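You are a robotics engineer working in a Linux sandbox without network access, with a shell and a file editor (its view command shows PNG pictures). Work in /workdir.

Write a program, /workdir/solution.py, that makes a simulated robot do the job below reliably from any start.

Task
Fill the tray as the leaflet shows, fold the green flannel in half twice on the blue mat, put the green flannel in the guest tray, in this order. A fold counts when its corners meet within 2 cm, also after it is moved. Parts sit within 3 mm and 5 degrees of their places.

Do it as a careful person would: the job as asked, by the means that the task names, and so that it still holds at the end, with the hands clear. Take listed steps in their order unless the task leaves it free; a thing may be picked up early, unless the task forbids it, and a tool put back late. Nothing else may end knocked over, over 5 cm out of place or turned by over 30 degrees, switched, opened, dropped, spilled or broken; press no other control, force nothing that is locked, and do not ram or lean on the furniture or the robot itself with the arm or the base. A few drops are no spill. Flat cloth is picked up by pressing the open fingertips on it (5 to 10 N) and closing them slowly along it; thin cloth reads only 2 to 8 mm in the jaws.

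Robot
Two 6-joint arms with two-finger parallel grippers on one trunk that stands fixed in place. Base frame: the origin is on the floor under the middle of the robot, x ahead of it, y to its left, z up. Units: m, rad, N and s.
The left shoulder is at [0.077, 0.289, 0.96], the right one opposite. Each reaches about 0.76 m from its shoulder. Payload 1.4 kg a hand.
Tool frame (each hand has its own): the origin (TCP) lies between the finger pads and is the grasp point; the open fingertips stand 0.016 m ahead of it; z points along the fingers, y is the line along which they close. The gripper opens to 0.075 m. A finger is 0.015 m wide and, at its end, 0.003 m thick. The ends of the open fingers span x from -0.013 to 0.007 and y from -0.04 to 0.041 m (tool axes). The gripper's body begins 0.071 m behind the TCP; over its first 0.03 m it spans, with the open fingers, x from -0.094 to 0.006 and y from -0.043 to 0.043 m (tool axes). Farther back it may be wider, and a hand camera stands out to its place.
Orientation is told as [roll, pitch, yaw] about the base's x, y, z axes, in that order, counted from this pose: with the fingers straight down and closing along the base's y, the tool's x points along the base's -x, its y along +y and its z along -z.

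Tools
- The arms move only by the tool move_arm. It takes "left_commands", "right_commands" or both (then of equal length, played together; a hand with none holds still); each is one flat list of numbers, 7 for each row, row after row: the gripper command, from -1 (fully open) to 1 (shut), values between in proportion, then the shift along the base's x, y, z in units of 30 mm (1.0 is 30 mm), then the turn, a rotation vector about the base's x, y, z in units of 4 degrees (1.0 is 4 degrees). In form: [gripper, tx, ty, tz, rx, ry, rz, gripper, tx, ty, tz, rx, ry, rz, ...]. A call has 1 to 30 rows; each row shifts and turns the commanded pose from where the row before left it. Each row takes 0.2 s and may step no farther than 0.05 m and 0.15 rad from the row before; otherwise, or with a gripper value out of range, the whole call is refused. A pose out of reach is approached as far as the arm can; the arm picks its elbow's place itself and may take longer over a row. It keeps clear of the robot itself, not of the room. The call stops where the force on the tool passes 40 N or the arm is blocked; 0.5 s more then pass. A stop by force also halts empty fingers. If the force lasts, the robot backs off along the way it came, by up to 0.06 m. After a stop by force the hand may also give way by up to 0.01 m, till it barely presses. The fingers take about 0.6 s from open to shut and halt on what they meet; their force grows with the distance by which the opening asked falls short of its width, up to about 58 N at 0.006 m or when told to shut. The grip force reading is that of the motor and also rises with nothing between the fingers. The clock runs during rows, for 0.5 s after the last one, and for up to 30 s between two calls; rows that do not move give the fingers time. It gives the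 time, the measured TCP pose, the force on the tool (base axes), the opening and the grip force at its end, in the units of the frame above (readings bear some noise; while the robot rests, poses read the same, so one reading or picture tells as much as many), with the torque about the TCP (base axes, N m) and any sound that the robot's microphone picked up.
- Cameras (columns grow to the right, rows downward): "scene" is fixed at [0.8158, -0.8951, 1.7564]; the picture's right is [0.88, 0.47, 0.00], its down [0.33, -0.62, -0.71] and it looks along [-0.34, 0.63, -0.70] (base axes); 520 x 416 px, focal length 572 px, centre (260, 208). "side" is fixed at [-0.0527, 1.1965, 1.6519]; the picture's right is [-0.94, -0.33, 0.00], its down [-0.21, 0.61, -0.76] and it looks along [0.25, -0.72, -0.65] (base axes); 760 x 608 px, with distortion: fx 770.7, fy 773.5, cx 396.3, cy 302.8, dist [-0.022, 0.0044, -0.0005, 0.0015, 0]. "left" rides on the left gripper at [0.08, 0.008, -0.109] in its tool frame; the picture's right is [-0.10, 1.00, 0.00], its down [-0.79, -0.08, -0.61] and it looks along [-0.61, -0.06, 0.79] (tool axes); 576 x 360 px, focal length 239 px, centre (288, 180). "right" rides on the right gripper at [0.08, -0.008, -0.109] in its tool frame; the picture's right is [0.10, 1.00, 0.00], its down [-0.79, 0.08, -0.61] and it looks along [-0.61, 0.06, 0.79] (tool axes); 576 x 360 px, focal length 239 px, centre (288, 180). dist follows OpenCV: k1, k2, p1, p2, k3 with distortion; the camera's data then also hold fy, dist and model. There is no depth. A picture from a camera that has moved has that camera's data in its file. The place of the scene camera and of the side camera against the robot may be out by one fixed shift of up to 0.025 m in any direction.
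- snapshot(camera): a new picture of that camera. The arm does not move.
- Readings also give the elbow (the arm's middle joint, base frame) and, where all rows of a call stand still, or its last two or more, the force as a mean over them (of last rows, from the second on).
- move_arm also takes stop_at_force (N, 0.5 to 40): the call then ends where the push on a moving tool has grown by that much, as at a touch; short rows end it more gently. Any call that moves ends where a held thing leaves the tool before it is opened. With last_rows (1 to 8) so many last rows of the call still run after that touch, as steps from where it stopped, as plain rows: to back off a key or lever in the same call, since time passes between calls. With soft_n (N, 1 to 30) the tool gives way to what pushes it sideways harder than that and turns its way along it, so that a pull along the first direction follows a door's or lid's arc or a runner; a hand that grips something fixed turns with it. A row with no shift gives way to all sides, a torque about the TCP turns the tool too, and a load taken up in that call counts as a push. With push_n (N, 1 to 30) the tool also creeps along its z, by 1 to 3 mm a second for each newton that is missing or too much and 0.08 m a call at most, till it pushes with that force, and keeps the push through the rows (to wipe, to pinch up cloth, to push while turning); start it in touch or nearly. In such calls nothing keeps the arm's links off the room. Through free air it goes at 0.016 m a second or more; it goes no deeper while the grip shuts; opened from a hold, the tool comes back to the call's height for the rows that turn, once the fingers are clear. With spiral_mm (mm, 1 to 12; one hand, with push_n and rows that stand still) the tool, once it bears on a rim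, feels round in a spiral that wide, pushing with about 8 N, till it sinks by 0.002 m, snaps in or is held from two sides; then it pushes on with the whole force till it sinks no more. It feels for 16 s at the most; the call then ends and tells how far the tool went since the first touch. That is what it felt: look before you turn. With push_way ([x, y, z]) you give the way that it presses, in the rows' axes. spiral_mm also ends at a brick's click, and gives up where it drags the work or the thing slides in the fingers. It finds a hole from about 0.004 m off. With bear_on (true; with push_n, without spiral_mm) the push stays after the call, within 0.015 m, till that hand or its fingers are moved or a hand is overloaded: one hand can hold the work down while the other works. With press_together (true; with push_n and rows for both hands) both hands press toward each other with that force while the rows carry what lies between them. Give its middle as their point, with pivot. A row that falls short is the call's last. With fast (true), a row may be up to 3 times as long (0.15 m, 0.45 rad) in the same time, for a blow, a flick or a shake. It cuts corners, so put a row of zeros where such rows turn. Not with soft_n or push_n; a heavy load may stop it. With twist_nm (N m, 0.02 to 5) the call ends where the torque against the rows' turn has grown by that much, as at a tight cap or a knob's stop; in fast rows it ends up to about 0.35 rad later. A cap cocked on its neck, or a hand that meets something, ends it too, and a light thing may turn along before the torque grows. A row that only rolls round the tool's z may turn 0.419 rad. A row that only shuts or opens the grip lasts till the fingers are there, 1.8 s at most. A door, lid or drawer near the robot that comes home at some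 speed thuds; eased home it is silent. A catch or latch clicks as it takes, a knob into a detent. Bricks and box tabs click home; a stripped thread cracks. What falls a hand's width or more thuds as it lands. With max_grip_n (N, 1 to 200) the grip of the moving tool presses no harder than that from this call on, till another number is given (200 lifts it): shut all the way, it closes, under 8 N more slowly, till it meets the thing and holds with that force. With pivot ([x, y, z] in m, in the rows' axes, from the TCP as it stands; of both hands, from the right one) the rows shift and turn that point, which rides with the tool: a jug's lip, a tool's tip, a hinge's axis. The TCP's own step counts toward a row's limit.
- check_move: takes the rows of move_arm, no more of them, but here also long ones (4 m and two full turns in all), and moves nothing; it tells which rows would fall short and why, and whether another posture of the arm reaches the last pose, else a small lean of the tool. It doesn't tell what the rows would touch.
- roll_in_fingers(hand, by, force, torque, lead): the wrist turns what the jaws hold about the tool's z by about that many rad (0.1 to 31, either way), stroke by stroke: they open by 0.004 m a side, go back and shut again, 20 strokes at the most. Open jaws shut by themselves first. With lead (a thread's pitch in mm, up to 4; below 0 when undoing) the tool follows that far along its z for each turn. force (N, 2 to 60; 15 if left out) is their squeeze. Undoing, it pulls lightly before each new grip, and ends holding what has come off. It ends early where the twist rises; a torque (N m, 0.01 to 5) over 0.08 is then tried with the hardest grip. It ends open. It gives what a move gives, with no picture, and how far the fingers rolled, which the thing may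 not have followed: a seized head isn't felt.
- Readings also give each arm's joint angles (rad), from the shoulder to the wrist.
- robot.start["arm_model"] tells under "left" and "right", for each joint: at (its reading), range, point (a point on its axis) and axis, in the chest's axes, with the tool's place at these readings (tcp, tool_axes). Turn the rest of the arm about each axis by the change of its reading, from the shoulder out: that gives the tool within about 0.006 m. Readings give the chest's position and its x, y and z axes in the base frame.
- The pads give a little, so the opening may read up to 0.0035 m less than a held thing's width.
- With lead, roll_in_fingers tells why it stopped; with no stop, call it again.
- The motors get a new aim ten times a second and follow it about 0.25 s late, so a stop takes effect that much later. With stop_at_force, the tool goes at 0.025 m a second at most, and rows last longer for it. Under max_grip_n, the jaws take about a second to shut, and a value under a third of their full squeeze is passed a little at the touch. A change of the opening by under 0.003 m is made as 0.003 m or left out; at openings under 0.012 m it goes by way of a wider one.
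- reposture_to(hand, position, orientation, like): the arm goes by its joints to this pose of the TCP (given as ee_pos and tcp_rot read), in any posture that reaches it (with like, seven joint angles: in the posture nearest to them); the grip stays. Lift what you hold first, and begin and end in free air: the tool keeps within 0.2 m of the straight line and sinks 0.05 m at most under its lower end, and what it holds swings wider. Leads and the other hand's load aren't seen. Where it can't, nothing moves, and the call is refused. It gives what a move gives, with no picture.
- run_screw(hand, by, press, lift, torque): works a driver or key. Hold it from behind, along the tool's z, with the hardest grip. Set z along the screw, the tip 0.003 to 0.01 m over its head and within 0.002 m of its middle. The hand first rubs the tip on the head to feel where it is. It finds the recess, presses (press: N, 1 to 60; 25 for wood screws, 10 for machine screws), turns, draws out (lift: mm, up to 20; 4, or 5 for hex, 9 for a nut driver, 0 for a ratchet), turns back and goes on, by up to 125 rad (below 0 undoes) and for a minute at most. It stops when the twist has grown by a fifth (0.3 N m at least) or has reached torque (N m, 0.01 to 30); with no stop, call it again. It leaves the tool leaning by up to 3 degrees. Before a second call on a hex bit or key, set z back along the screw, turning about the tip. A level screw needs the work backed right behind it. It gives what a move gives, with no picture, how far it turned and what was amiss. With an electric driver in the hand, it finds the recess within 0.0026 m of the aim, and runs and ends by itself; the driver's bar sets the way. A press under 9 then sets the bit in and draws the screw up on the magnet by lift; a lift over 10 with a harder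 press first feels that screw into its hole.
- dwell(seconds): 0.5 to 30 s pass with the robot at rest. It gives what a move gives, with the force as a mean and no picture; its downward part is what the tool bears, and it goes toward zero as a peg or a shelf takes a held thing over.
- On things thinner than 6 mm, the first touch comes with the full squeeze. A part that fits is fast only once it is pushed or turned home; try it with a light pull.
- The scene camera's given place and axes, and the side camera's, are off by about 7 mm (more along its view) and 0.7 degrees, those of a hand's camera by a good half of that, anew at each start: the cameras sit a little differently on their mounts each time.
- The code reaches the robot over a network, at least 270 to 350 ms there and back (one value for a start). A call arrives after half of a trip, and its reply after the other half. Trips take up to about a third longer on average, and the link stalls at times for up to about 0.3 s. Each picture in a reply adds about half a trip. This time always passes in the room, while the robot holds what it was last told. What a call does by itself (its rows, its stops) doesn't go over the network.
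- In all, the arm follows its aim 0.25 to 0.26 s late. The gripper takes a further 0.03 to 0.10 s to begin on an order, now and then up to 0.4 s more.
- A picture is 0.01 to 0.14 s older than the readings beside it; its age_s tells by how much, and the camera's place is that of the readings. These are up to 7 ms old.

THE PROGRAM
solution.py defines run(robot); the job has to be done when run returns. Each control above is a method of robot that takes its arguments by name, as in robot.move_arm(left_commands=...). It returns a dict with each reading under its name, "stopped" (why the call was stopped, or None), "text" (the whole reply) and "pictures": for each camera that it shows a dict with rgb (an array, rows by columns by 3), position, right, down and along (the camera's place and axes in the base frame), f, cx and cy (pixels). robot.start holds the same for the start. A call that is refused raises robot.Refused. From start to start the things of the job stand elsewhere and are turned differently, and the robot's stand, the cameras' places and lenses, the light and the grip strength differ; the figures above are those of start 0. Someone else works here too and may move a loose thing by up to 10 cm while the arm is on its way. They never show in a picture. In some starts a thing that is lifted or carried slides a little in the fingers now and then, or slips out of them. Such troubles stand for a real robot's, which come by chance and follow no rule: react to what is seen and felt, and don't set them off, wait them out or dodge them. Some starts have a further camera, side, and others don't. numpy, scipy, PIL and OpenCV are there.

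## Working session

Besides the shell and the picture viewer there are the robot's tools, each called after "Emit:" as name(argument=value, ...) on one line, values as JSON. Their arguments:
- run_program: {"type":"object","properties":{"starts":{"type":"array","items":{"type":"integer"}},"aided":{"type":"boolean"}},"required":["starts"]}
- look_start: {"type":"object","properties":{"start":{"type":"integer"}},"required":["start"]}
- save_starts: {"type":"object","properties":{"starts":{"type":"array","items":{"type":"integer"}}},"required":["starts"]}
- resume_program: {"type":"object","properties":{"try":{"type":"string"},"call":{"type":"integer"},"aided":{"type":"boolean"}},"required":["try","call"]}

Start 0 reads:
t: 0.0
left_ee_pos: [0.3207, 0.0975, 0.9604]
left_tcp_rot: [0.0, -0.009, -0.002]
left_contact_force: [0.0, -0.3, -0.4]
left_torque: [-0.03, -0.02, 0.01]
left_opening: 0.075
left_grasp_force: 0.0
left_joint angles: [0.59, 0.356, 0.0, 1.48, 1.299, 1.576, 0.586]
left_elbow: [0.1531, 0.238, 1.2071]
right_ee_pos: [0.2549, -0.4752, 0.983]
right_tcp_rot: [-0.022, 0.005, -0.002]
right_contact_force: [-0.3, -0.3, -0.3]
right_torque: [-0.02, 0.03, -0.01]
right_opening: 0.075
right_grasp_force: 0.1
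right_joint angles: [-0.621, 0.082, 0.0, 1.73, 1.321, 1.592, -0.62]
right_elbow: [0.0941, -0.324, 1.2231]
chest position: [-0.0, -0.0001, 0.96]
chest axes: [[1.0, 0.0, 0.0], [0.0, 1.0, 0.0], [0.0, 0.0, 1.0]]
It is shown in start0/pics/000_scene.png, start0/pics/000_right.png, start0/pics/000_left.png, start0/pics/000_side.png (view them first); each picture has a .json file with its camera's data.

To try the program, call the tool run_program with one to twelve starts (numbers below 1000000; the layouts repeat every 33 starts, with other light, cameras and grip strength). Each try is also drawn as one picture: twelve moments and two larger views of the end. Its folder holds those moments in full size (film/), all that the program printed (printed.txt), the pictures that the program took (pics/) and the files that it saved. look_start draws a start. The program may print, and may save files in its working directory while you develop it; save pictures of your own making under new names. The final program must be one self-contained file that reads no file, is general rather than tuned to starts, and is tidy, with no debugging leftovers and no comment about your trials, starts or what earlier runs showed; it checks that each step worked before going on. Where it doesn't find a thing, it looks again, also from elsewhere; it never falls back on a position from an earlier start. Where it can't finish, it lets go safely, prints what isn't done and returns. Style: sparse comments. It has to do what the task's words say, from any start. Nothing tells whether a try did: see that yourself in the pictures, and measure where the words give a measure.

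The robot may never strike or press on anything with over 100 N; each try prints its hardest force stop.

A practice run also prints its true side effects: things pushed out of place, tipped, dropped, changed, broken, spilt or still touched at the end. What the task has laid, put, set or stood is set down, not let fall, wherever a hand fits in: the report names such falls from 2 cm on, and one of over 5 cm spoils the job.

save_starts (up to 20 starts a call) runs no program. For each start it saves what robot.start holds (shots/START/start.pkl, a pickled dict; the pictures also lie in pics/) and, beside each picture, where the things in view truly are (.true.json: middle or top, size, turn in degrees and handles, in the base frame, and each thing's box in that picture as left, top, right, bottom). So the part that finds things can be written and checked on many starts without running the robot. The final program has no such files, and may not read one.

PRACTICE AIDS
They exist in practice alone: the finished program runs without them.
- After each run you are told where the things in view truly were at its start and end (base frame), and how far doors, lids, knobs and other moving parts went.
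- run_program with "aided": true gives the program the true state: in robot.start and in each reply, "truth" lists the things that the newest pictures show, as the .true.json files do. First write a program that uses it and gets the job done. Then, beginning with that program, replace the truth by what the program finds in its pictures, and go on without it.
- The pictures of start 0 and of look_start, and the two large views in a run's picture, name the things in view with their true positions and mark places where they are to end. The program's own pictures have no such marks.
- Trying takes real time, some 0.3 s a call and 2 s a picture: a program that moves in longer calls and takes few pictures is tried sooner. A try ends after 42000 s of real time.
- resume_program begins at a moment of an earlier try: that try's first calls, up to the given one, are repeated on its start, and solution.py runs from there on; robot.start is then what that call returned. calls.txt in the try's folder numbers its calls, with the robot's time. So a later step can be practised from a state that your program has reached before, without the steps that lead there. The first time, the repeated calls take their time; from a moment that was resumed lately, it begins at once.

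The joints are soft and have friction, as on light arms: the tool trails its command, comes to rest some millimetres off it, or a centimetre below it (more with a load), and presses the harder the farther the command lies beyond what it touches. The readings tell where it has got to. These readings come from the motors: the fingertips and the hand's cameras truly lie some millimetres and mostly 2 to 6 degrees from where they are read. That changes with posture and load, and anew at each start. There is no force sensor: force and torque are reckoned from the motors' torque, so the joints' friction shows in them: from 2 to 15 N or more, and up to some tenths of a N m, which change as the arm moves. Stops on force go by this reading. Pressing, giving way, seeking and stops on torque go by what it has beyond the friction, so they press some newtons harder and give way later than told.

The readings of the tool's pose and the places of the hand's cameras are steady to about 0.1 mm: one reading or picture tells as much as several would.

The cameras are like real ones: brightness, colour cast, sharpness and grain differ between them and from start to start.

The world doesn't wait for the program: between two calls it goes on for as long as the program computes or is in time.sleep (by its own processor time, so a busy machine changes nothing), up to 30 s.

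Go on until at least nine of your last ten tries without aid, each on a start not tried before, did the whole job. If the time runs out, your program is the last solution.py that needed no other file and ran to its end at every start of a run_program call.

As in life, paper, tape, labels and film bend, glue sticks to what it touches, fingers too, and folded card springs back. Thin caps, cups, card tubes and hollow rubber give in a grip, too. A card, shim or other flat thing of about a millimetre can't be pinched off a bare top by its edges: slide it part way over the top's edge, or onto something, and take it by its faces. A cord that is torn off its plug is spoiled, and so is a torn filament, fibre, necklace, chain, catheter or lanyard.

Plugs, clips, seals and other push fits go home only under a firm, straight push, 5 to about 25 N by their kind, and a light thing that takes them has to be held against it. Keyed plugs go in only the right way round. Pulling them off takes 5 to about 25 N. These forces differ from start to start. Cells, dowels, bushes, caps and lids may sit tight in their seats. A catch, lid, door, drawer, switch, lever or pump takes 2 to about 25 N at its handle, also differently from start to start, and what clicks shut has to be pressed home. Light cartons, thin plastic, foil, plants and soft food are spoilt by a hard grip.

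```bash
cd /workdir; ls -laR . | head -50; cat start0/pics/*.json; nproc; free -g; python3 -c "import cv2, scipy, numpy, sys; print(cv2.__version__, scipy.__version__, numpy.__version__, sys.version)"
```

```text
.:
total 16
drwxr-xr-x  4 agent agent 4096 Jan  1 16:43 .
drwxr-xr-x 22 root  root  4096 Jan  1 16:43 ..
drwxr-xr-x  2 agent agent 4096 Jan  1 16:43 pics
drwxr-xr-x  3 agent agent 4096 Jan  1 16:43 start0

./pics:
total 8
drwxr-xr-x 2 agent agent 4096 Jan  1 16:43 .
drwxr-xr-x 4 agent agent 4096 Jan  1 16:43 ..

./start0:
total 12
drwxr-xr-x 3 agent agent 4096 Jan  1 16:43 .
drwxr-xr-x 4 agent agent 4096 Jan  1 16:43 ..
drwxr-xr-x 2 agent agent 4096 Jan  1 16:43 pics

./start0/pics:
total 1540
drwxr-xr-x 2 agent agent   4096 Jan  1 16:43 .
drwxr-xr-x 3 agent agent   4096 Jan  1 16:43 ..
-rw-r--r-- 1 agent agent    195 Jan  1  1970 000_left.json
-rw-r--r-- 1 agent agent 272744 Jan  1  1970 000_left.png
-rw-r--r-- 1 agent agent    200 Jan  1  1970 000_right.json
-rw-r--r-- 1 agent agent 290463 Jan  1  1970 000_right.png
-rw-r--r-- 1 agent agent    198 Jan  1  1970 000_scene.json
-rw-r--r-- 1 agent agent 393744 Jan  1  1970 000_scene.png
-rw-r--r-- 1 agent agent    276 Jan  1  1970 000_side.json
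-rw-r--r-- 1 agent agent 586015 Jan  1  1970 000_side.png
{"position": [0.2397, 0.1067, 1.069], "right": [0.1009, 0.9949, 0.0015], "down": [0.7802, -0.08, 0.6204], "along": [0.6174, -0.0614, -0.7843], "f": 239.3, "cx": 288.0, "cy": 180.0, "age_s": 0.02}{"position": [0.1742, -0.4808, 1.0927], "right": [-0.0955, 0.9951, -0.0224], "down": [0.7894, 0.0894, 0.6073], "along": [0.6065, 0.0403, -0.7942], "f": 239.3, "cx": 288.0, "cy": 180.0, "age_s": 0.031}{"position": [0.8158, -0.8951, 1.7564], "right": [0.8821, 0.4711, 0.0], "down": [0.3297, -0.6173, -0.7143], "along": [-0.3365, 0.6301, -0.6998], "f": 571.5, "cx": 260.0, "cy": 208.0, "age_s": 0.053}{"position": [-0.0527, 1.1965, 1.6519], "right": [-0.944, -0.3298, 0.0], "down": [-0.213, 0.6097, -0.7635], "along": [0.2518, -0.7208, -0.6458], "f": 770.7, "cx": 396.3, "cy": 302.8, "fy": 773.5, "dist": [-0.022, 0.0044, -0.0005, 0.0015, 0], "model": "radial", "age_s": 0.053}2
               total        used        free      shared  buff/cache   available
Mem:               3           0           3           0           0           3
Swap:              0           0           0
4.12.0 1.16.1 2.3.5 3.13.15 (main, Aug  5 2026, 12:25:43) [GCC 15.3.0]
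```

View /workdir/start0/pics/000_scene.png

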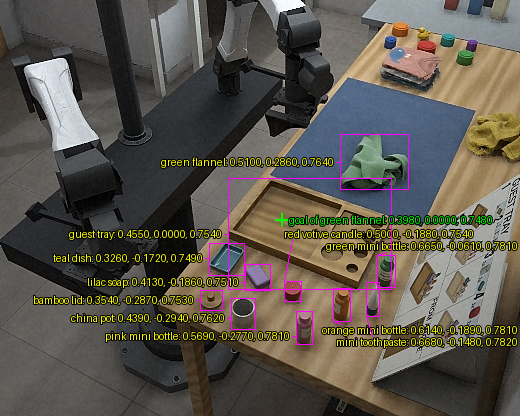

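View /workdir/start0/pics/000_side.png

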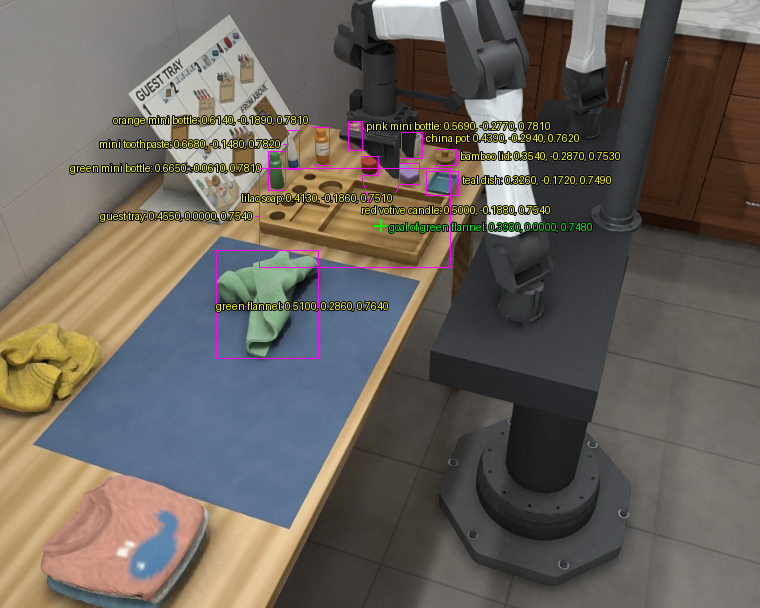

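View /workdir/start0/pics/000_left.png

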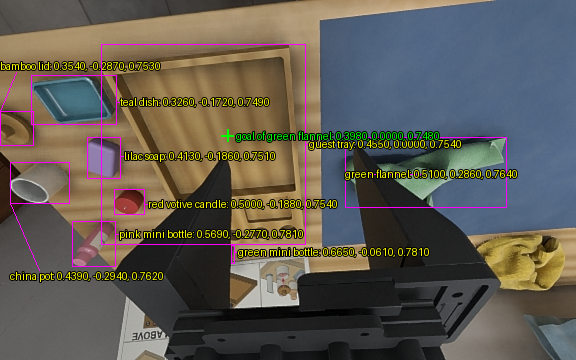

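View /workdir/start0/pics/000_right.png

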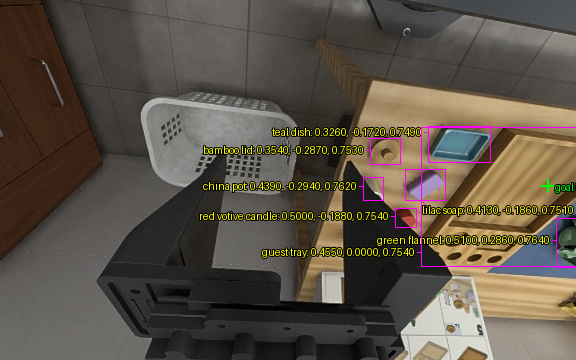

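Emit:
save_starts(starts=[0,1,2,3,4,5,6,7,8,9,10,11,12,13,14,15,16,17,18,19])

```text
shots/0: start.pkl, pics/000_scene.true.json, pics/000_right.true.json, pics/000_left.true.json, pics/000_side.true.json
shots/1: start.pkl, pics/000_scene.true.json, pics/000_right.true.json, pics/000_left.true.json, pics/000_side.true.json
shots/2: start.pkl, pics/000_scene.true.json, pics/000_right.true.json, pics/000_left.true.json, pics/000_side.true.json
shots/3: start.pkl, pics/000_scene.true.json, pics/000_right.true.json, pics/000_left.true.json, pics/000_side.true.json
shots/4: start.pkl, pics/000_scene.true.json, pics/000_right.true.json, pics/000_left.true.json, pics/000_side.true.json
shots/5: start.pkl, pics/000_scene.true.json, pics/000_right.true.json, pics/000_left.true.json, pics/000_side.true.json
shots/6: start.pkl, pics/000_scene.true.json, pics/000_right.true.json, pics/000_left.true.json, pics/000_side.true.json
shots/7: start.pkl, pics/000_scene.true.json, pics/000_right.true.json, pics/000_left.true.json, pics/000_side.true.json
shots/8: start.pkl, pics/000_scene.true.json, pics/000_right.true.json, pics/000_left.true.json, pics/000_side.true.json
shots/9: start.pkl, pics/000_scene.true.json, pics/000_right.true.json, pics/000_left.true.json, pics/000_side.true.json
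shots/10: start.pkl, pics/000_scene.true.json, pics/000_right.true.json, pics/000_left.true.json, pics/000_side.true.json
shots/11: start.pkl, pics/000_scene.true.json, pics/000_right.true.json, pics/000_left.true.json, pics/000_side.true.json
shots/12: start.pkl, pics/000_scene.true.json, pics/000_right.true.json, pics/000_left.true.json, pics/000_side.true.json
shots/13: start.pkl, pics/000_scene.true.json, pics/000_right.true.json, pics/000_left.true.json, pics/000_side.true.json
shots/14: start.pkl, pics/000_scene.true.json, pics/000_right.true.json, pics/000_left.true.json, pics/000_side.true.json
shots/15: start.pkl, pics/000_scene.true.json, pics/000_right.true.json, pics/000_left.true.json, pics/000_side.true.json
shots/16: start.pkl, pics/000_scene.true.json, pics/000_right.true.json, pics/000_left.true.json, pics/000_side.true.json
shots/17: start.pkl, pics/000_scene.true.json, pics/000_right.true.json, pics/000_left.true.json, pics/000_side.true.json
shots/18: start.pkl, pics/000_scene.true.json, pics/000_right.true.json, pics/000_left.true.json, pics/000_side.true.json
shots/19: start.pkl, pics/000_scene.true.json, pics/000_right.true.json, pics/000_left.true.json, pics/000_side.true.json
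```

Emit:
save_starts(starts=[20,21,22,23,24,25,26,27,28,29,30,31,32,33,34,35,36,37,38,39])

```text
shots/20: start.pkl, pics/000_scene.true.json, pics/000_right.true.json, pics/000_left.true.json, pics/000_side.true.json
shots/21: start.pkl, pics/000_scene.true.json, pics/000_right.true.json, pics/000_left.true.json, pics/000_side.true.json
shots/22: start.pkl, pics/000_scene.true.json, pics/000_right.true.json, pics/000_left.true.json, pics/000_side.true.json
shots/23: start.pkl, pics/000_scene.true.json, pics/000_right.true.json, pics/000_left.true.json, pics/000_side.true.json
shots/24: start.pkl, pics/000_scene.true.json, pics/000_right.true.json, pics/000_left.true.json, pics/000_side.true.json
shots/25: start.pkl, pics/000_scene.true.json, pics/000_right.true.json, pics/000_left.true.json, pics/000_side.true.json
shots/26: start.pkl, pics/000_scene.true.json, pics/000_right.true.json, pics/000_left.true.json, pics/000_side.true.json
shots/27: start.pkl, pics/000_scene.true.json, pics/000_right.true.json, pics/000_left.true.json, pics/000_side.true.json
shots/28: start.pkl, pics/000_scene.true.json, pics/000_right.true.json, pics/000_left.true.json, pics/000_side.true.json
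shots/29: start.pkl, pics/000_scene.true.json, pics/000_right.true.json, pics/000_left.true.json, pics/000_side.true.json
shots/30: start.pkl, pics/000_scene.true.json, pics/000_right.true.json, pics/000_left.true.json, pics/000_side.true.json
shots/31: start.pkl, pics/000_scene.true.json, pics/000_right.true.json, pics/000_left.true.json, pics/000_side.true.json
shots/32: start.pkl, pics/000_scene.true.json, pics/000_right.true.json, pics/000_left.true.json, pics/000_side.true.json
shots/33: start.pkl, pics/000_scene.true.json, pics/000_right.true.json, pics/000_left.true.json, pics/000_side.true.json
shots/34: start.pkl, pics/000_scene.true.json, pics/000_right.true.json, pics/000_left.true.json, pics/000_side.true.json
shots/35: start.pkl, pics/000_scene.true.json, pics/000_right.true.json, pics/000_left.true.json, pics/000_side.true.json
shots/36: start.pkl, pics/000_scene.true.json, pics/000_right.true.json, pics/000_left.true.json, pics/000_side.true.json
shots/37: start.pkl, pics/000_scene.true.json, pics/000_right.true.json, pics/000_left.true.json, pics/000_side.true.json
shots/38: start.pkl, pics/000_scene.true.json, pics/000_right.true.json, pics/000_left.true.json, pics/000_side.true.json
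shots/39: start.pkl, pics/000_scene.true.json, pics/000_right.true.json, pics/000_left.true.json, pics/000_side.true.json
```

```bash
cd /workdir; ls shots/0 shots/0/pics; cat shots/0/pics/000_scene.true.json; python3 -c "
import pickle
d=pickle.load(open('shots/0/start.pkl','rb'))
for k,v in d.items():
    if k=='pictures':
        for c,p in v.items(): print(c,{a:(b if a!='rgb' else b.shape) for a,b in p.items()})
    else: print(k,':',v)
"
```

```text
shots/0:
pics
start.pkl

shots/0/pics:
000_left.json
000_left.png
000_left.true.json
000_right.json
000_right.png
000_right.true.json
000_scene.json
000_scene.png
000_scene.true.json
000_side.json
000_side.png
000_side.true.json
{"time_s": 0.0, "things": [{"name": "green mini bottle", "centre": [0.665, -0.061, 0.781], "size": [0.03, 0.03, 0.082], "yaw": 22.0, "tilt": 0, "foot_top_z": [0.74, 0.822], "box": [377, 255, 395, 287]}, {"name": "orange mini bottle", "centre": [0.614, -0.189, 0.781], "size": [0.03, 0.03, 0.082], "yaw": -105.0, "tilt": 0, "foot_top_z": [0.74, 0.822], "box": [333, 288, 350, 321]}, {"name": "pink mini bottle", "centre": [0.569, -0.277, 0.781], "size": [0.03, 0.03, 0.082], "yaw": 121.0, "tilt": 0, "foot_top_z": [0.74, 0.822], "box": [296, 311, 312, 344]}, {"name": "mini toothpaste", "centre": [0.668, -0.148, 0.782], "size": [0.028, 0.024, 0.084], "yaw": 118.0, "tilt": 0, "foot_top_z": [0.74, 0.824], "box": [366, 282, 379, 316]}, {"name": "teal dish", "centre": [0.326, -0.172, 0.749], "size": [0.078, 0.054, 0.018], "yaw": -90.0, "tilt": 0, "foot_top_z": [0.74, 0.758], "box": [209, 243, 244, 275]}, {"name": "lilac soap", "centre": [0.413, -0.186, 0.751], "size": [0.058, 0.036, 0.022], "yaw": -32.0, "tilt": 0, "foot_top_z": [0.74, 0.762], "box": [245, 264, 270, 290]}, {"name": "china pot", "centre": [0.439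, -0.294, 0.762], "size": [0.048, 0.048, 0.045], "yaw": -32.0, "tilt": 0, "foot_top_z": [0.74, 0.785], "box": [231, 298, 255, 329]}, {"name": "red votive candle", "centre": [0.5, -0.188, 0.754], "size": [0.038, 0.038, 0.027], "yaw": 49.0, "tilt": 0, "foot_top_z": [0.74, 0.767], "box": [284, 281, 301, 301]}, {"name": "bamboo lid", "centre": [0.354, -0.287, 0.753], "size": [0.048, 0.048, 0.027], "yaw": 105.0, "tilt": 0, "foot_top_z": [0.74, 0.767], "box": [200, 290, 222, 310]}, {"name": "green flannel", "centre": [0.51, 0.286, 0.764], "corners": [[0.446, 0.427, 0.744], [0.466, 0.184, 0.751], [0.554, 0.227, 0.76], [0.476, 0.428, 0.751]], "top_z": 0.802, "own_corners": [[0.596, 0.283, 0.748], [0.507, 0.253, 0.743], [0.554, 0.227, 0.76], [0.446, 0.427, 0.744]], "lies_open": 0.22, "box": [340, 134, 408, 189]}, {"name": "blue mat", "top": [0.48, 0.425, 0.74], "size": [0.56, 0.42], "yaw": 90.0}, {"name": "guest tray", "top": [0.398, 0.0, 0.748], "size": [0.2, 0.2], "yaw": -90.0}, {"name": "guest tray", "centre": [0.455, 0.0, 0.754], "size": [0.216, 0.33, 0.028], "yaw": -90.0, "tilt": 0, "foot_top_z": [0.74, 0.768], "box": [228, 178, 391, 289]}]}stopped : None
text : t: 0.0
left_ee_pos: [0.3207, 0.0975, 0.9604]
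left_tcp_rot: [0.0, -0.009, -0.002]
left_contact_force: [0.0, -0.3, -0.4]
left_torque: [-0.03, -0.02, 0.01]
left_opening: 0.075
left_grasp_force: 0.0
left_joint angles: [0.59, 0.356, 0.0, 1.48, 1.299, 1.576, 0.586]
left_elbow: [0.1531, 0.238, 1.2071]
right_ee_pos: [0.2549, -0.4752, 0.983]
right_tcp_rot: [-0.022, 0.005, -0.002]
right_contact_force: [-0.3, -0.3, -0.3]
right_torque: [-0.02, 0.03, -0.01]
right_opening: 0.075
right_grasp_force: 0.1
right_joint angles: [-0.621, 0.082, 0.0, 1.73, 1.321, 1.592, -0.62]
right_elbow: [0.0941, -0.324, 1.2231]
chest position: [-0.0, -0.0001, 0.96]
chest axes: [[1.0, 0.0, 0.0], [0.0, 1.0, 0.0], [0.0, 0.0, 1.0]]
t : 0.0
left_ee_pos : [0.3207, 0.0975, 0.9604]
left_tcp_rot : [0.0, -0.009, -0.002]
left_contact_force : [0.0, -0.3, -0.4]
left_torque : [-0.03, -0.02, 0.01]
left_opening : 0.075
left_grasp_force : 0.0
left_joint angles : [0.59, 0.356, 0.0, 1.48, 1.299, 1.576, 0.586]
left_elbow : [0.1531, 0.238, 1.2071]
right_ee_pos : [0.2549, -0.4752, 0.983]
right_tcp_rot : [-0.022, 0.005, -0.002]
right_contact_force : [-0.3, -0.3, -0.3]
right_torque : [-0.02, 0.03, -0.01]
right_opening : 0.075
right_grasp_force : 0.1
right_joint angles : [-0.621, 0.082, 0.0, 1.73, 1.321, 1.592, -0.62]
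right_elbow : [0.0941, -0.324, 1.2231]
chest position : [-0.0, -0.0001, 0.96]
chest axes : [[1.0, 0.0, 0.0], [0.0, 1.0, 0.0], [0.0, 0.0, 1.0]]
scene {'position': array([ 0.8158, -0.8951,  1.7564]), 'right': array([0.8821, 0.4711, 0.    ]), 'down': array([ 0.3297, -0.6173, -0.7143]), 'along': array([-0.3365,  0.6301, -0.6998]), 'f': 571.5, 'cx': 260.0, 'cy': 208.0, 'age_s': 0.053, 'rgb': (416, 520, 3)}
right {'position': array([ 0.1742, -0.4808,  1.0927]), 'right': array([-0.0955,  0.9951, -0.0224]), 'down': array([0.7894, 0.0894, 0.6073]), 'along': array([ 0.6065,  0.0403, -0.7942]), 'f': 239.3, 'cx': 288.0, 'cy': 180.0, 'age_s': 0.031, 'rgb': (360, 576, 3)}
left {'position': array([0.2397, 0.1067, 1.069 ]), 'right': array([0.1009, 0.9949, 0.0015]), 'down': array([ 0.7802, -0.08  ,  0.6204]), 'along': array([ 0.6174, -0.0614, -0.7843]), 'f': 239.3, 'cx': 288.0, 'cy': 180.0, 'age_s': 0.02, 'rgb': (360, 576, 3)}
side {'position': array([-0.0527,  1.1965,  1.6519]), 'right': array([-0.944 , -0.3298,  0.    ]), 'down': array([-0.213 ,  0.6097, -0.7635]), 'along': array([ 0.2518, -0.7208, -0.6458]), 'f': 770.7, 'cx': 396.3, 'cy': 302.8, 'fy': 773.5, 'dist': array([-0.022 ,  0.0044, -0.0005,  0.0015,  0.    ]), 'model': 'radial', 'age_s': 0.053, 'rgb': (608, 760, 3)}
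arm_model : {'left': {'at': [0.58922, 0.3564, 0.0, 1.47952, 1.29835, 1.57638, 0.58661], 'range': [[-2.58309, 3.01942], [-1.53589, 2.05949], [0.0, 0.0], [0.03491, 3.05433], [-1.53589, 1.53589], [0.03491, 3.10669], [-2.05949, 2.05949]], 'point': [[0.06, 0.3, -0.0409], [0.0766, 0.2889, 0.0], [0.0766, 0.2889, 0.0], [0.1532, 0.2377, 0.2474], [0.3628, 0.0975, 0.2411], [0.3961, 0.0753, 0.1674], [0.3636, 0.0973, 0.1318]], 'axis': [[0.0, 0.0, -1.0], [0.5558, 0.8313, 0.0], [0.0, 0.0, 0.0], [0.5558, 0.8313, 0.0], [0.5558, 0.8313, 0.0], [0.8313, -0.5558, 0.0071], [-0.009, -0.0006, 1.0]], 'slides': [False, False, False, False, False, False, False], 'tcp': [0.3208, 0.0975, 0.0004], 'tool_axes': [[-1.0, 0.0026, -0.009], [0.0026, 1.0, 0.0007], [0.009, 0.0006, -1.0]]}, 'right': {'at': [-0.62151, 0.08238, 0.0, 1.72927, 1.32104, 1.59209, -0.62012], 'range': [[-2.58309, 3.01942], [-1.53589, 2.05949], [0.0, 0.0], [0.03491, 3.05433], [-1.53589, 1.53589], [0.03491, 3.10669], [-2.05949, 2.05949]], 'point': [[0.06, -0.3, -0.0409], [0.0763, -0.3116, 0.0], [0.0763, -0.3116, 0.0], [0.0939, -0.3243, 0.2631], [0.299, -0.4711, 0.2629], [0.3316, -0.4945, 0.1893], [0.2994, -0.4723, 0.1537]], 'axis': [[0.0, 0.0, 1.0], [0.5822, 0.813, 0.0], [0.0, 0.0, 0.0], [0.5822, 0.813, 0.0], [0.5822, 0.813, 0.0], [-0.813, 0.5822, -0.0089], [-0.0052, -0.0226, -0.9997]], 'slides': [False, False, False, False, False, False, False], 'tcp': [0.2547, -0.4752, 0.0229], 'tool_axes': [[-1.0, 0.0015, 0.0052], [0.0014, 0.9997, -0.0226], [-0.0052, -0.0226, -0.9997]]}}
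```

```bash
cd /workdir; mkdir -p tools v; cat > tools/sheet.py <<'E'
import sys, pickle, numpy as np, cv2
def sheet(ims, cols, out, scale=1.0, labels=None):
    ims=[cv2.resize(i,None,fx=scale,fy=scale,interpolation=cv2.INTER_CUBIC if scale>1 else cv2.INTER_AREA) if scale!=1 else i.copy() for i in ims]
    h=max(i.shape[0] for i in ims); w=max(i.shape[1] for i in ims)
    rows=(len(ims)+cols-1)//cols
    S=np.zeros((rows*h,cols*w,3),np.uint8)
    for k,i in enumerate(ims):
        if i.ndim==2: i=np.dstack([i]*3)
        i=np.ascontiguousarray(i)
        if labels is not None: cv2.putText(i,str(labels[k]),(4,16),cv2.FONT_HERSHEY_SIMPLEX,0.55,(255,255,0),2)
        S[k//cols*h:k//cols*h+i.shape[0],k%cols*w:k%cols*w+i.shape[1]]=i
    cv2.imwrite(out,S[...,::-1])
def load(s): return pickle.load(open(f'/workdir/shots/{s}/start.pkl','rb'))
E
python3 -c "
import sys; sys.path.insert(0,'tools')
from sheet import *
for k in range(3):
    ss=range(k*12,k*12+12)
    sheet([load(s)['scene']['rgb'] for s in ss],4,f'v/scene{k}.png',1,list(ss))
for s in range(40):
    d=load(s)
    print(s,[ (c,d[c]['rgb'].shape[:2],round(d[c]['f']),np.round(d[c]['position'],2).tolist()) for c in ('scene','side') if c in d], d['left']['rgb'].shape[:2], d['left']['f'], d['left_ee_pos'], d['right_ee_pos'], d['chest position'])
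"
```

```text
Traceback (most recent call last):
  File "<string>", line 6, in <module>
    sheet([load(s)['scene']['rgb'] for s in ss],4,f'v/scene{k}.png',1,list(ss))
           ~~~~~~~^^^^^^^^^
KeyError: 'scene'
```

View /workdir/v/scene0.png

```text
The path /workdir/v/scene0.png does not exist. Please provide a valid path.
```

```bash
cd /workdir; cat >> tools/sheet.py <<'E'
def load(s):
    d=pickle.load(open(f'/workdir/shots/{s}/start.pkl','rb'))
    d.update(d['pictures']); return d
E
python3 -c "
import sys; sys.path.insert(0,'tools')
from sheet import *
for k in range(3):
    ss=range(k*12,k*12+12)
    sheet([load(s)['scene']['rgb'] for s in ss],4,f'v/scene{k}.png',1,list(ss))
for s in range(40):
    d=load(s)
    print(s,[ (c,d[c]['rgb'].shape[:2],round(d[c]['f']),np.round(d[c]['position'],2).tolist()) for c in ('scene','side') if c in d], d['left']['rgb'].shape[:2], d['left']['f'], d['left_ee_pos'], d['right_ee_pos'], d['chest position'])
"
```

```text
0 [('scene', (416, 520), 572, [0.82, -0.9, 1.76]), ('side', (608, 760), 771, [-0.05, 1.2, 1.65])] (360, 576) 239.3 [0.3207, 0.0975, 0.9604] [0.2549, -0.4752, 0.983] [-0.0, -0.0001, 0.96]
1 [('scene', (416, 520), 455, [0.61, -0.72, 1.47]), ('side', (608, 760), 820, [-0.03, -0.67, 1.91])] (360, 576) 239.3 [0.2718, 0.0372, 0.9607] [0.3419, -0.2757, 0.9603] [-0.0, 0.0, 0.9601]
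2 [('scene', (416, 520), 515, [0.76, -0.63, 1.63]), ('side', (608, 760), 563, [0.17, -0.05, 1.95])] (360, 576) 239.3 [0.2694, 0.0558, 0.9603] [0.2787, -0.5743, 0.9609] [0.0002, -0.0001, 0.9602]
3 [('scene', (416, 520), 562, [0.49, -0.75, 1.48]), ('side', (608, 760), 519, [0.28, 0.97, 1.48])] (360, 576) 239.3 [0.3103, 0.1263, 0.9603] [0.2466, -0.4844, 0.985] [0.0002, 0.0002, 0.96]
4 [('scene', (416, 520), 510, [0.59, -0.75, 1.5]), ('side', (608, 760), 820, [-0.27, 0.95, 2.26])] (360, 576) 239.3 [0.3266, 0.0799, 0.9624] [0.2181, -0.5096, 0.9594] [0.0001, -0.0001, 0.9599]
5 [('scene', (416, 520), 368, [0.22, 1.04, 1.42]), ('side', (608, 760), 706, [0.61, -0.55, 1.68])] (360, 576) 239.3 [0.3, 0.1468, 1.0179] [0.2662, -0.4581, 0.9893] [0.0001, -0.0001, 0.96]
6 [('scene', (416, 520), 572, [0.65, 1.25, 1.61]), ('side', (608, 760), 553, [-0.07, 0.86, 1.42])] (360, 576) 239.3 [0.2683, 0.0603, 0.9604] [0.322, -0.2298, 0.9601] [0.0001, 0.0, 0.9599]
7 [('scene', (416, 520), 425, [0.7, -0.43, 1.65]), ('side', (608, 760), 820, [-0.36, -0.75, 2.21])] (360, 576) 239.3 [0.3105, 0.1263, 0.9824] [0.3208, -0.2255, 1.0048] [-0.0, -0.0002, 0.9599]
8 [('scene', (416, 520), 488, [0.55, -0.5, 1.71]), ('side', (608, 760), 555, [0.18, 0.06, 1.93])] (360, 576) 239.3 [0.3014, 0.1432, 0.96] [0.2728, -0.4506, 0.9975] [0.0002, -0.0001, 0.96]
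9 [('scene', (416, 520), 434, [0.68, 0.69, 1.72]), ('side', (608, 760), 499, [0.2, -0.05, 1.92])] (360, 576) 239.3 [0.2632, 0.072, 1.0021] [0.251, -0.4805, 0.9598] [-0.0001, 0.0, 0.96]
10 [('scene', (416, 520), 572, [0.68, -0.8, 1.77]), ('side', (608, 760), 820, [-0.24, -1.05, 2.03])] (360, 576) 239.3 [0.3163, 0.1116, 0.9878] [0.338, -0.2122, 0.9594] [0.0, 0.0001, 0.9601]
11 [('scene', (416, 520), 389, [0.49, 1.03, 1.45]), ('side', (608, 760), 820, [-0.11, 0.2, 2.25])] (360, 576) 239.3 [0.2963, 0.1501, 1.0058] [0.2666, -0.4611, 0.9589] [-0.0001, 0.0, 0.9601]
12 [('scene', (416, 520), 568, [0.67, -0.79, 1.52]), ('side', (608, 760), 694, [-0.16, 0.66, 2.0])] (360, 576) 239.3 [0.3235, 0.0807, 0.9606] [0.264, -0.5873, 0.9614] [-0.0, -0.0002, 0.96]
13 [('scene', (416, 520), 498, [0.29, -0.79, 1.46]), ('side', (608, 760), 543, [0.57, 0.89, 1.46])] (360, 576) 239.3 [0.2744, 0.0239, 0.9584] [0.2177, -0.5096, 0.9592] [0.0001, -0.0001, 0.9599]
14 [('scene', (416, 520), 456, [0.76, -0.38, 1.6]), ('side', (608, 760), 820, [-0.2, -0.72, 2.31])] (360, 576) 239.3 [0.3155, 0.0994, 0.9611] [0.2984, -0.1533, 1.0086] [0.0001, -0.0002, 0.9601]
15 [('scene', (416, 520), 527, [-0.06, -0.31, 1.76]), ('side', (608, 760), 706, [0.62, -0.33, 1.76])] (360, 576) 239.3 [0.3037, 0.2545, 0.9601] [0.2942, -0.4132, 0.9585] [-0.0, -0.0002, 0.96]
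16 [('scene', (416, 520), 550, [0.73, -0.71, 1.55]), ('side', (608, 760), 518, [0.03, 0.8, 1.55])] (360, 576) 239.3 [0.2691, 0.0453, 1.0072] [0.2829, -0.5704, 0.9603] [-0.0, 0.0001, 0.9599]
17 [('scene', (416, 520), 365, [0.15, 1.04, 1.42]), ('side', (608, 760), 814, [0.64, -0.75, 1.42])] (360, 576) 239.3 [0.2937, 0.1581, 1.0084] [0.2617, -0.4628, 0.9582] [0.0, -0.0, 0.9601]
18 [('scene', (416, 520), 529, [0.64, -0.85, 1.4]), ('side', (608, 760), 568, [0.04, 0.88, 1.4])] (360, 576) 239.3 [0.2736, 0.0187, 0.9606] [0.2446, -0.5996, 0.9614] [-0.0, -0.0001, 0.96]
19 [('scene', (416, 520), 340, [0.49, 0.66, 1.7]), ('side', (608, 760), 820, [-0.66, -1.45, 2.12])] (360, 576) 239.3 [0.2691, 0.0458, 0.9607] [0.3561, -0.2854, 0.9598] [-0.0001, -0.0002, 0.9602]
20 [('scene', (416, 520), 427, [0.68, 0.9, 1.54]), ('side', (608, 760), 575, [0.09, 0.15, 1.93])] (360, 576) 239.3 [0.2856, 0.1714, 1.0141] [0.2698, -0.4535, 0.9586] [0.0, 0.0001, 0.96]
21 [('scene', (416, 520), 572, [0.62, -0.92, 1.77]), ('side', (608, 760), 556, [0.13, 0.14, 1.92])] (360, 576) 239.3 [0.3046, 0.1354, 0.9604] [0.2684, -0.454, 0.9589] [0.0, 0.0002, 0.96]
22 [('scene', (416, 520), 572, [0.67, -0.9, 1.7]), ('side', (608, 760), 820, [-0.21, -0.84, 2.26])] (360, 576) 239.3 [0.2658, 0.0683, 1.0011] [0.3343, -0.213, 0.9601] [0.0, 0.0001, 0.9599]
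23 [('scene', (416, 520), 572, [0.48, -0.82, 1.44]), ('side', (608, 760), 522, [0.05, 0.88, 1.44])] (360, 576) 239.3 [0.2715, 0.0389, 0.9603] [0.229, -0.5023, 0.9588] [-0.0001, 0.0, 0.9602]
24 [('scene', (416, 520), 535, [0.33, -0.64, 1.71]), ('side', (608, 760), 621, [0.85, 0.77, 1.54])] (360, 576) 239.3 [0.2685, 0.0483, 0.9609] [0.2801, -0.5721, 0.9603] [-0.0002, 0.0, 0.9599]
25 [('scene', (416, 520), 572, [0.76, -0.93, 1.69]), ('side', (608, 760), 527, [0.09, 0.9, 1.49])] (360, 576) 239.3 [0.2714, 0.0296, 0.9604] [0.3549, -0.3092, 0.9598] [-0.0001, -0.0001, 0.9598]
26 [('scene', (416, 520), 572, [-0.0, -0.83, 1.83]), ('side', (608, 760), 620, [0.66, -0.55, 1.59])] (360, 576) 239.3 [0.3181, 0.0998, 0.9607] [0.3366, -0.2631, 0.9602] [0.0001, 0.0, 0.96]
27 [('scene', (416, 520), 500, [-0.03, 1.2, 1.82]), ('side', (608, 760), 820, [0.7, -0.82, 1.82])] (360, 576) 239.3 [0.2899, 0.1693, 1.0008] [0.2866, -0.4269, 0.9589] [0.0, 0.0, 0.9599]
28 [('scene', (416, 520), 368, [0.69, 0.67, 1.69]), ('side', (608, 760), 820, [0.1, -0.6, 1.97])] (360, 576) 239.3 [0.3218, 0.096, 0.9594] [0.3728, -0.2832, 0.9601] [-0.0001, 0.0001, 0.9602]
29 [('scene', (416, 520), 464, [0.64, -0.5, 1.69]), ('side', (608, 760), 702, [-0.21, 0.68, 2.03])] (360, 576) 239.3 [0.3075, 0.1327, 0.96] [0.245, -0.4805, 0.978] [0.0001, -0.0, 0.96]
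30 [('scene', (416, 520), 460, [0.67, -0.57, 1.67]), ('side', (608, 760), 514, [0.16, 0.81, 1.58])] (360, 576) 239.3 [0.2682, 0.0497, 0.9605] [0.2339, -0.4951, 1.0174] [-0.0, -0.0001, 0.96]
31 [('scene', (416, 520), 571, [0.11, -0.66, 2.01]), ('side', (608, 760), 766, [0.78, -0.6, 1.51])] (360, 576) 239.3 [0.3198, 0.2324, 1.002] [0.2855, -0.4304, 0.9583] [-0.0001, -0.0001, 0.9601]
32 [('scene', (416, 520), 495, [0.73, -0.56, 1.59]), ('side', (608, 760), 674, [-0.07, 1.1, 1.82])] (360, 576) 239.3 [0.2938, 0.1531, 1.0075] [0.2681, -0.4532, 0.959] [0.0001, -0.0, 0.9601]
33 [('scene', (416, 520), 572, [-0.03, -0.9, 2.2]), ('side', (608, 760), 644, [0.71, -0.54, 1.51])] (360, 576) 239.3 [0.3068, 0.1349, 0.9604] [0.3414, -0.2023, 0.9601] [0.0001, -0.0001, 0.9601]
34 [('scene', (416, 520), 550, [0.25, -0.67, 1.6]), ('side', (608, 760), 820, [0.02, -1.45, 1.74])] (360, 576) 239.3 [0.2669, 0.0623, 1.0035] [0.217, -0.5109, 1.0013] [0.0, 0.0002, 0.9601]
35 [('scene', (416, 520), 549, [0.18, -0.5, 1.75]), ('side', (608, 760), 651, [0.73, 0.54, 1.75])] (360, 576) 239.3 [0.2691, 0.0544, 0.9604] [0.2275, -0.5032, 0.9594] [0.0001, 0.0, 0.9601]
36 [('scene', (416, 520), 351, [0.31, 0.94, 1.54]), ('side', (608, 760), 648, [0.67, -0.45, 1.74])] (360, 576) 239.3 [0.3145, 0.1145, 0.9601] [0.2466, -0.4845, 1.0011] [-0.0, -0.0, 0.96]
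37 [('scene', (416, 520), 534, [0.63, -0.78, 1.44]), ('side', (608, 760), 538, [0.17, 0.87, 1.44])] (360, 576) 239.3 [0.2687, 0.0492, 0.9612] [0.2147, -0.507, 0.9604] [0.0, 0.0002, 0.9599]
38 [('scene', (416, 520), 480, [0.78, -0.72, 1.43]), ('side', (608, 760), 820, [-0.15, 1.6, 1.8])] (360, 576) 239.3 [0.3697, 0.2041, 0.9605] [0.2686, -0.4603, 1.0194] [0.0001, 0.0001, 0.96]
39 [('scene', (416, 520), 483, [0.76, 0.71, 1.63]), ('side', (608, 760), 430, [0.18, 0.37, 1.85])] (360, 576) 239.3 [0.3244, 0.0875, 0.9602] [0.3188, -0.2336, 0.9975] [-0.0, 0.0001, 0.9601]
```

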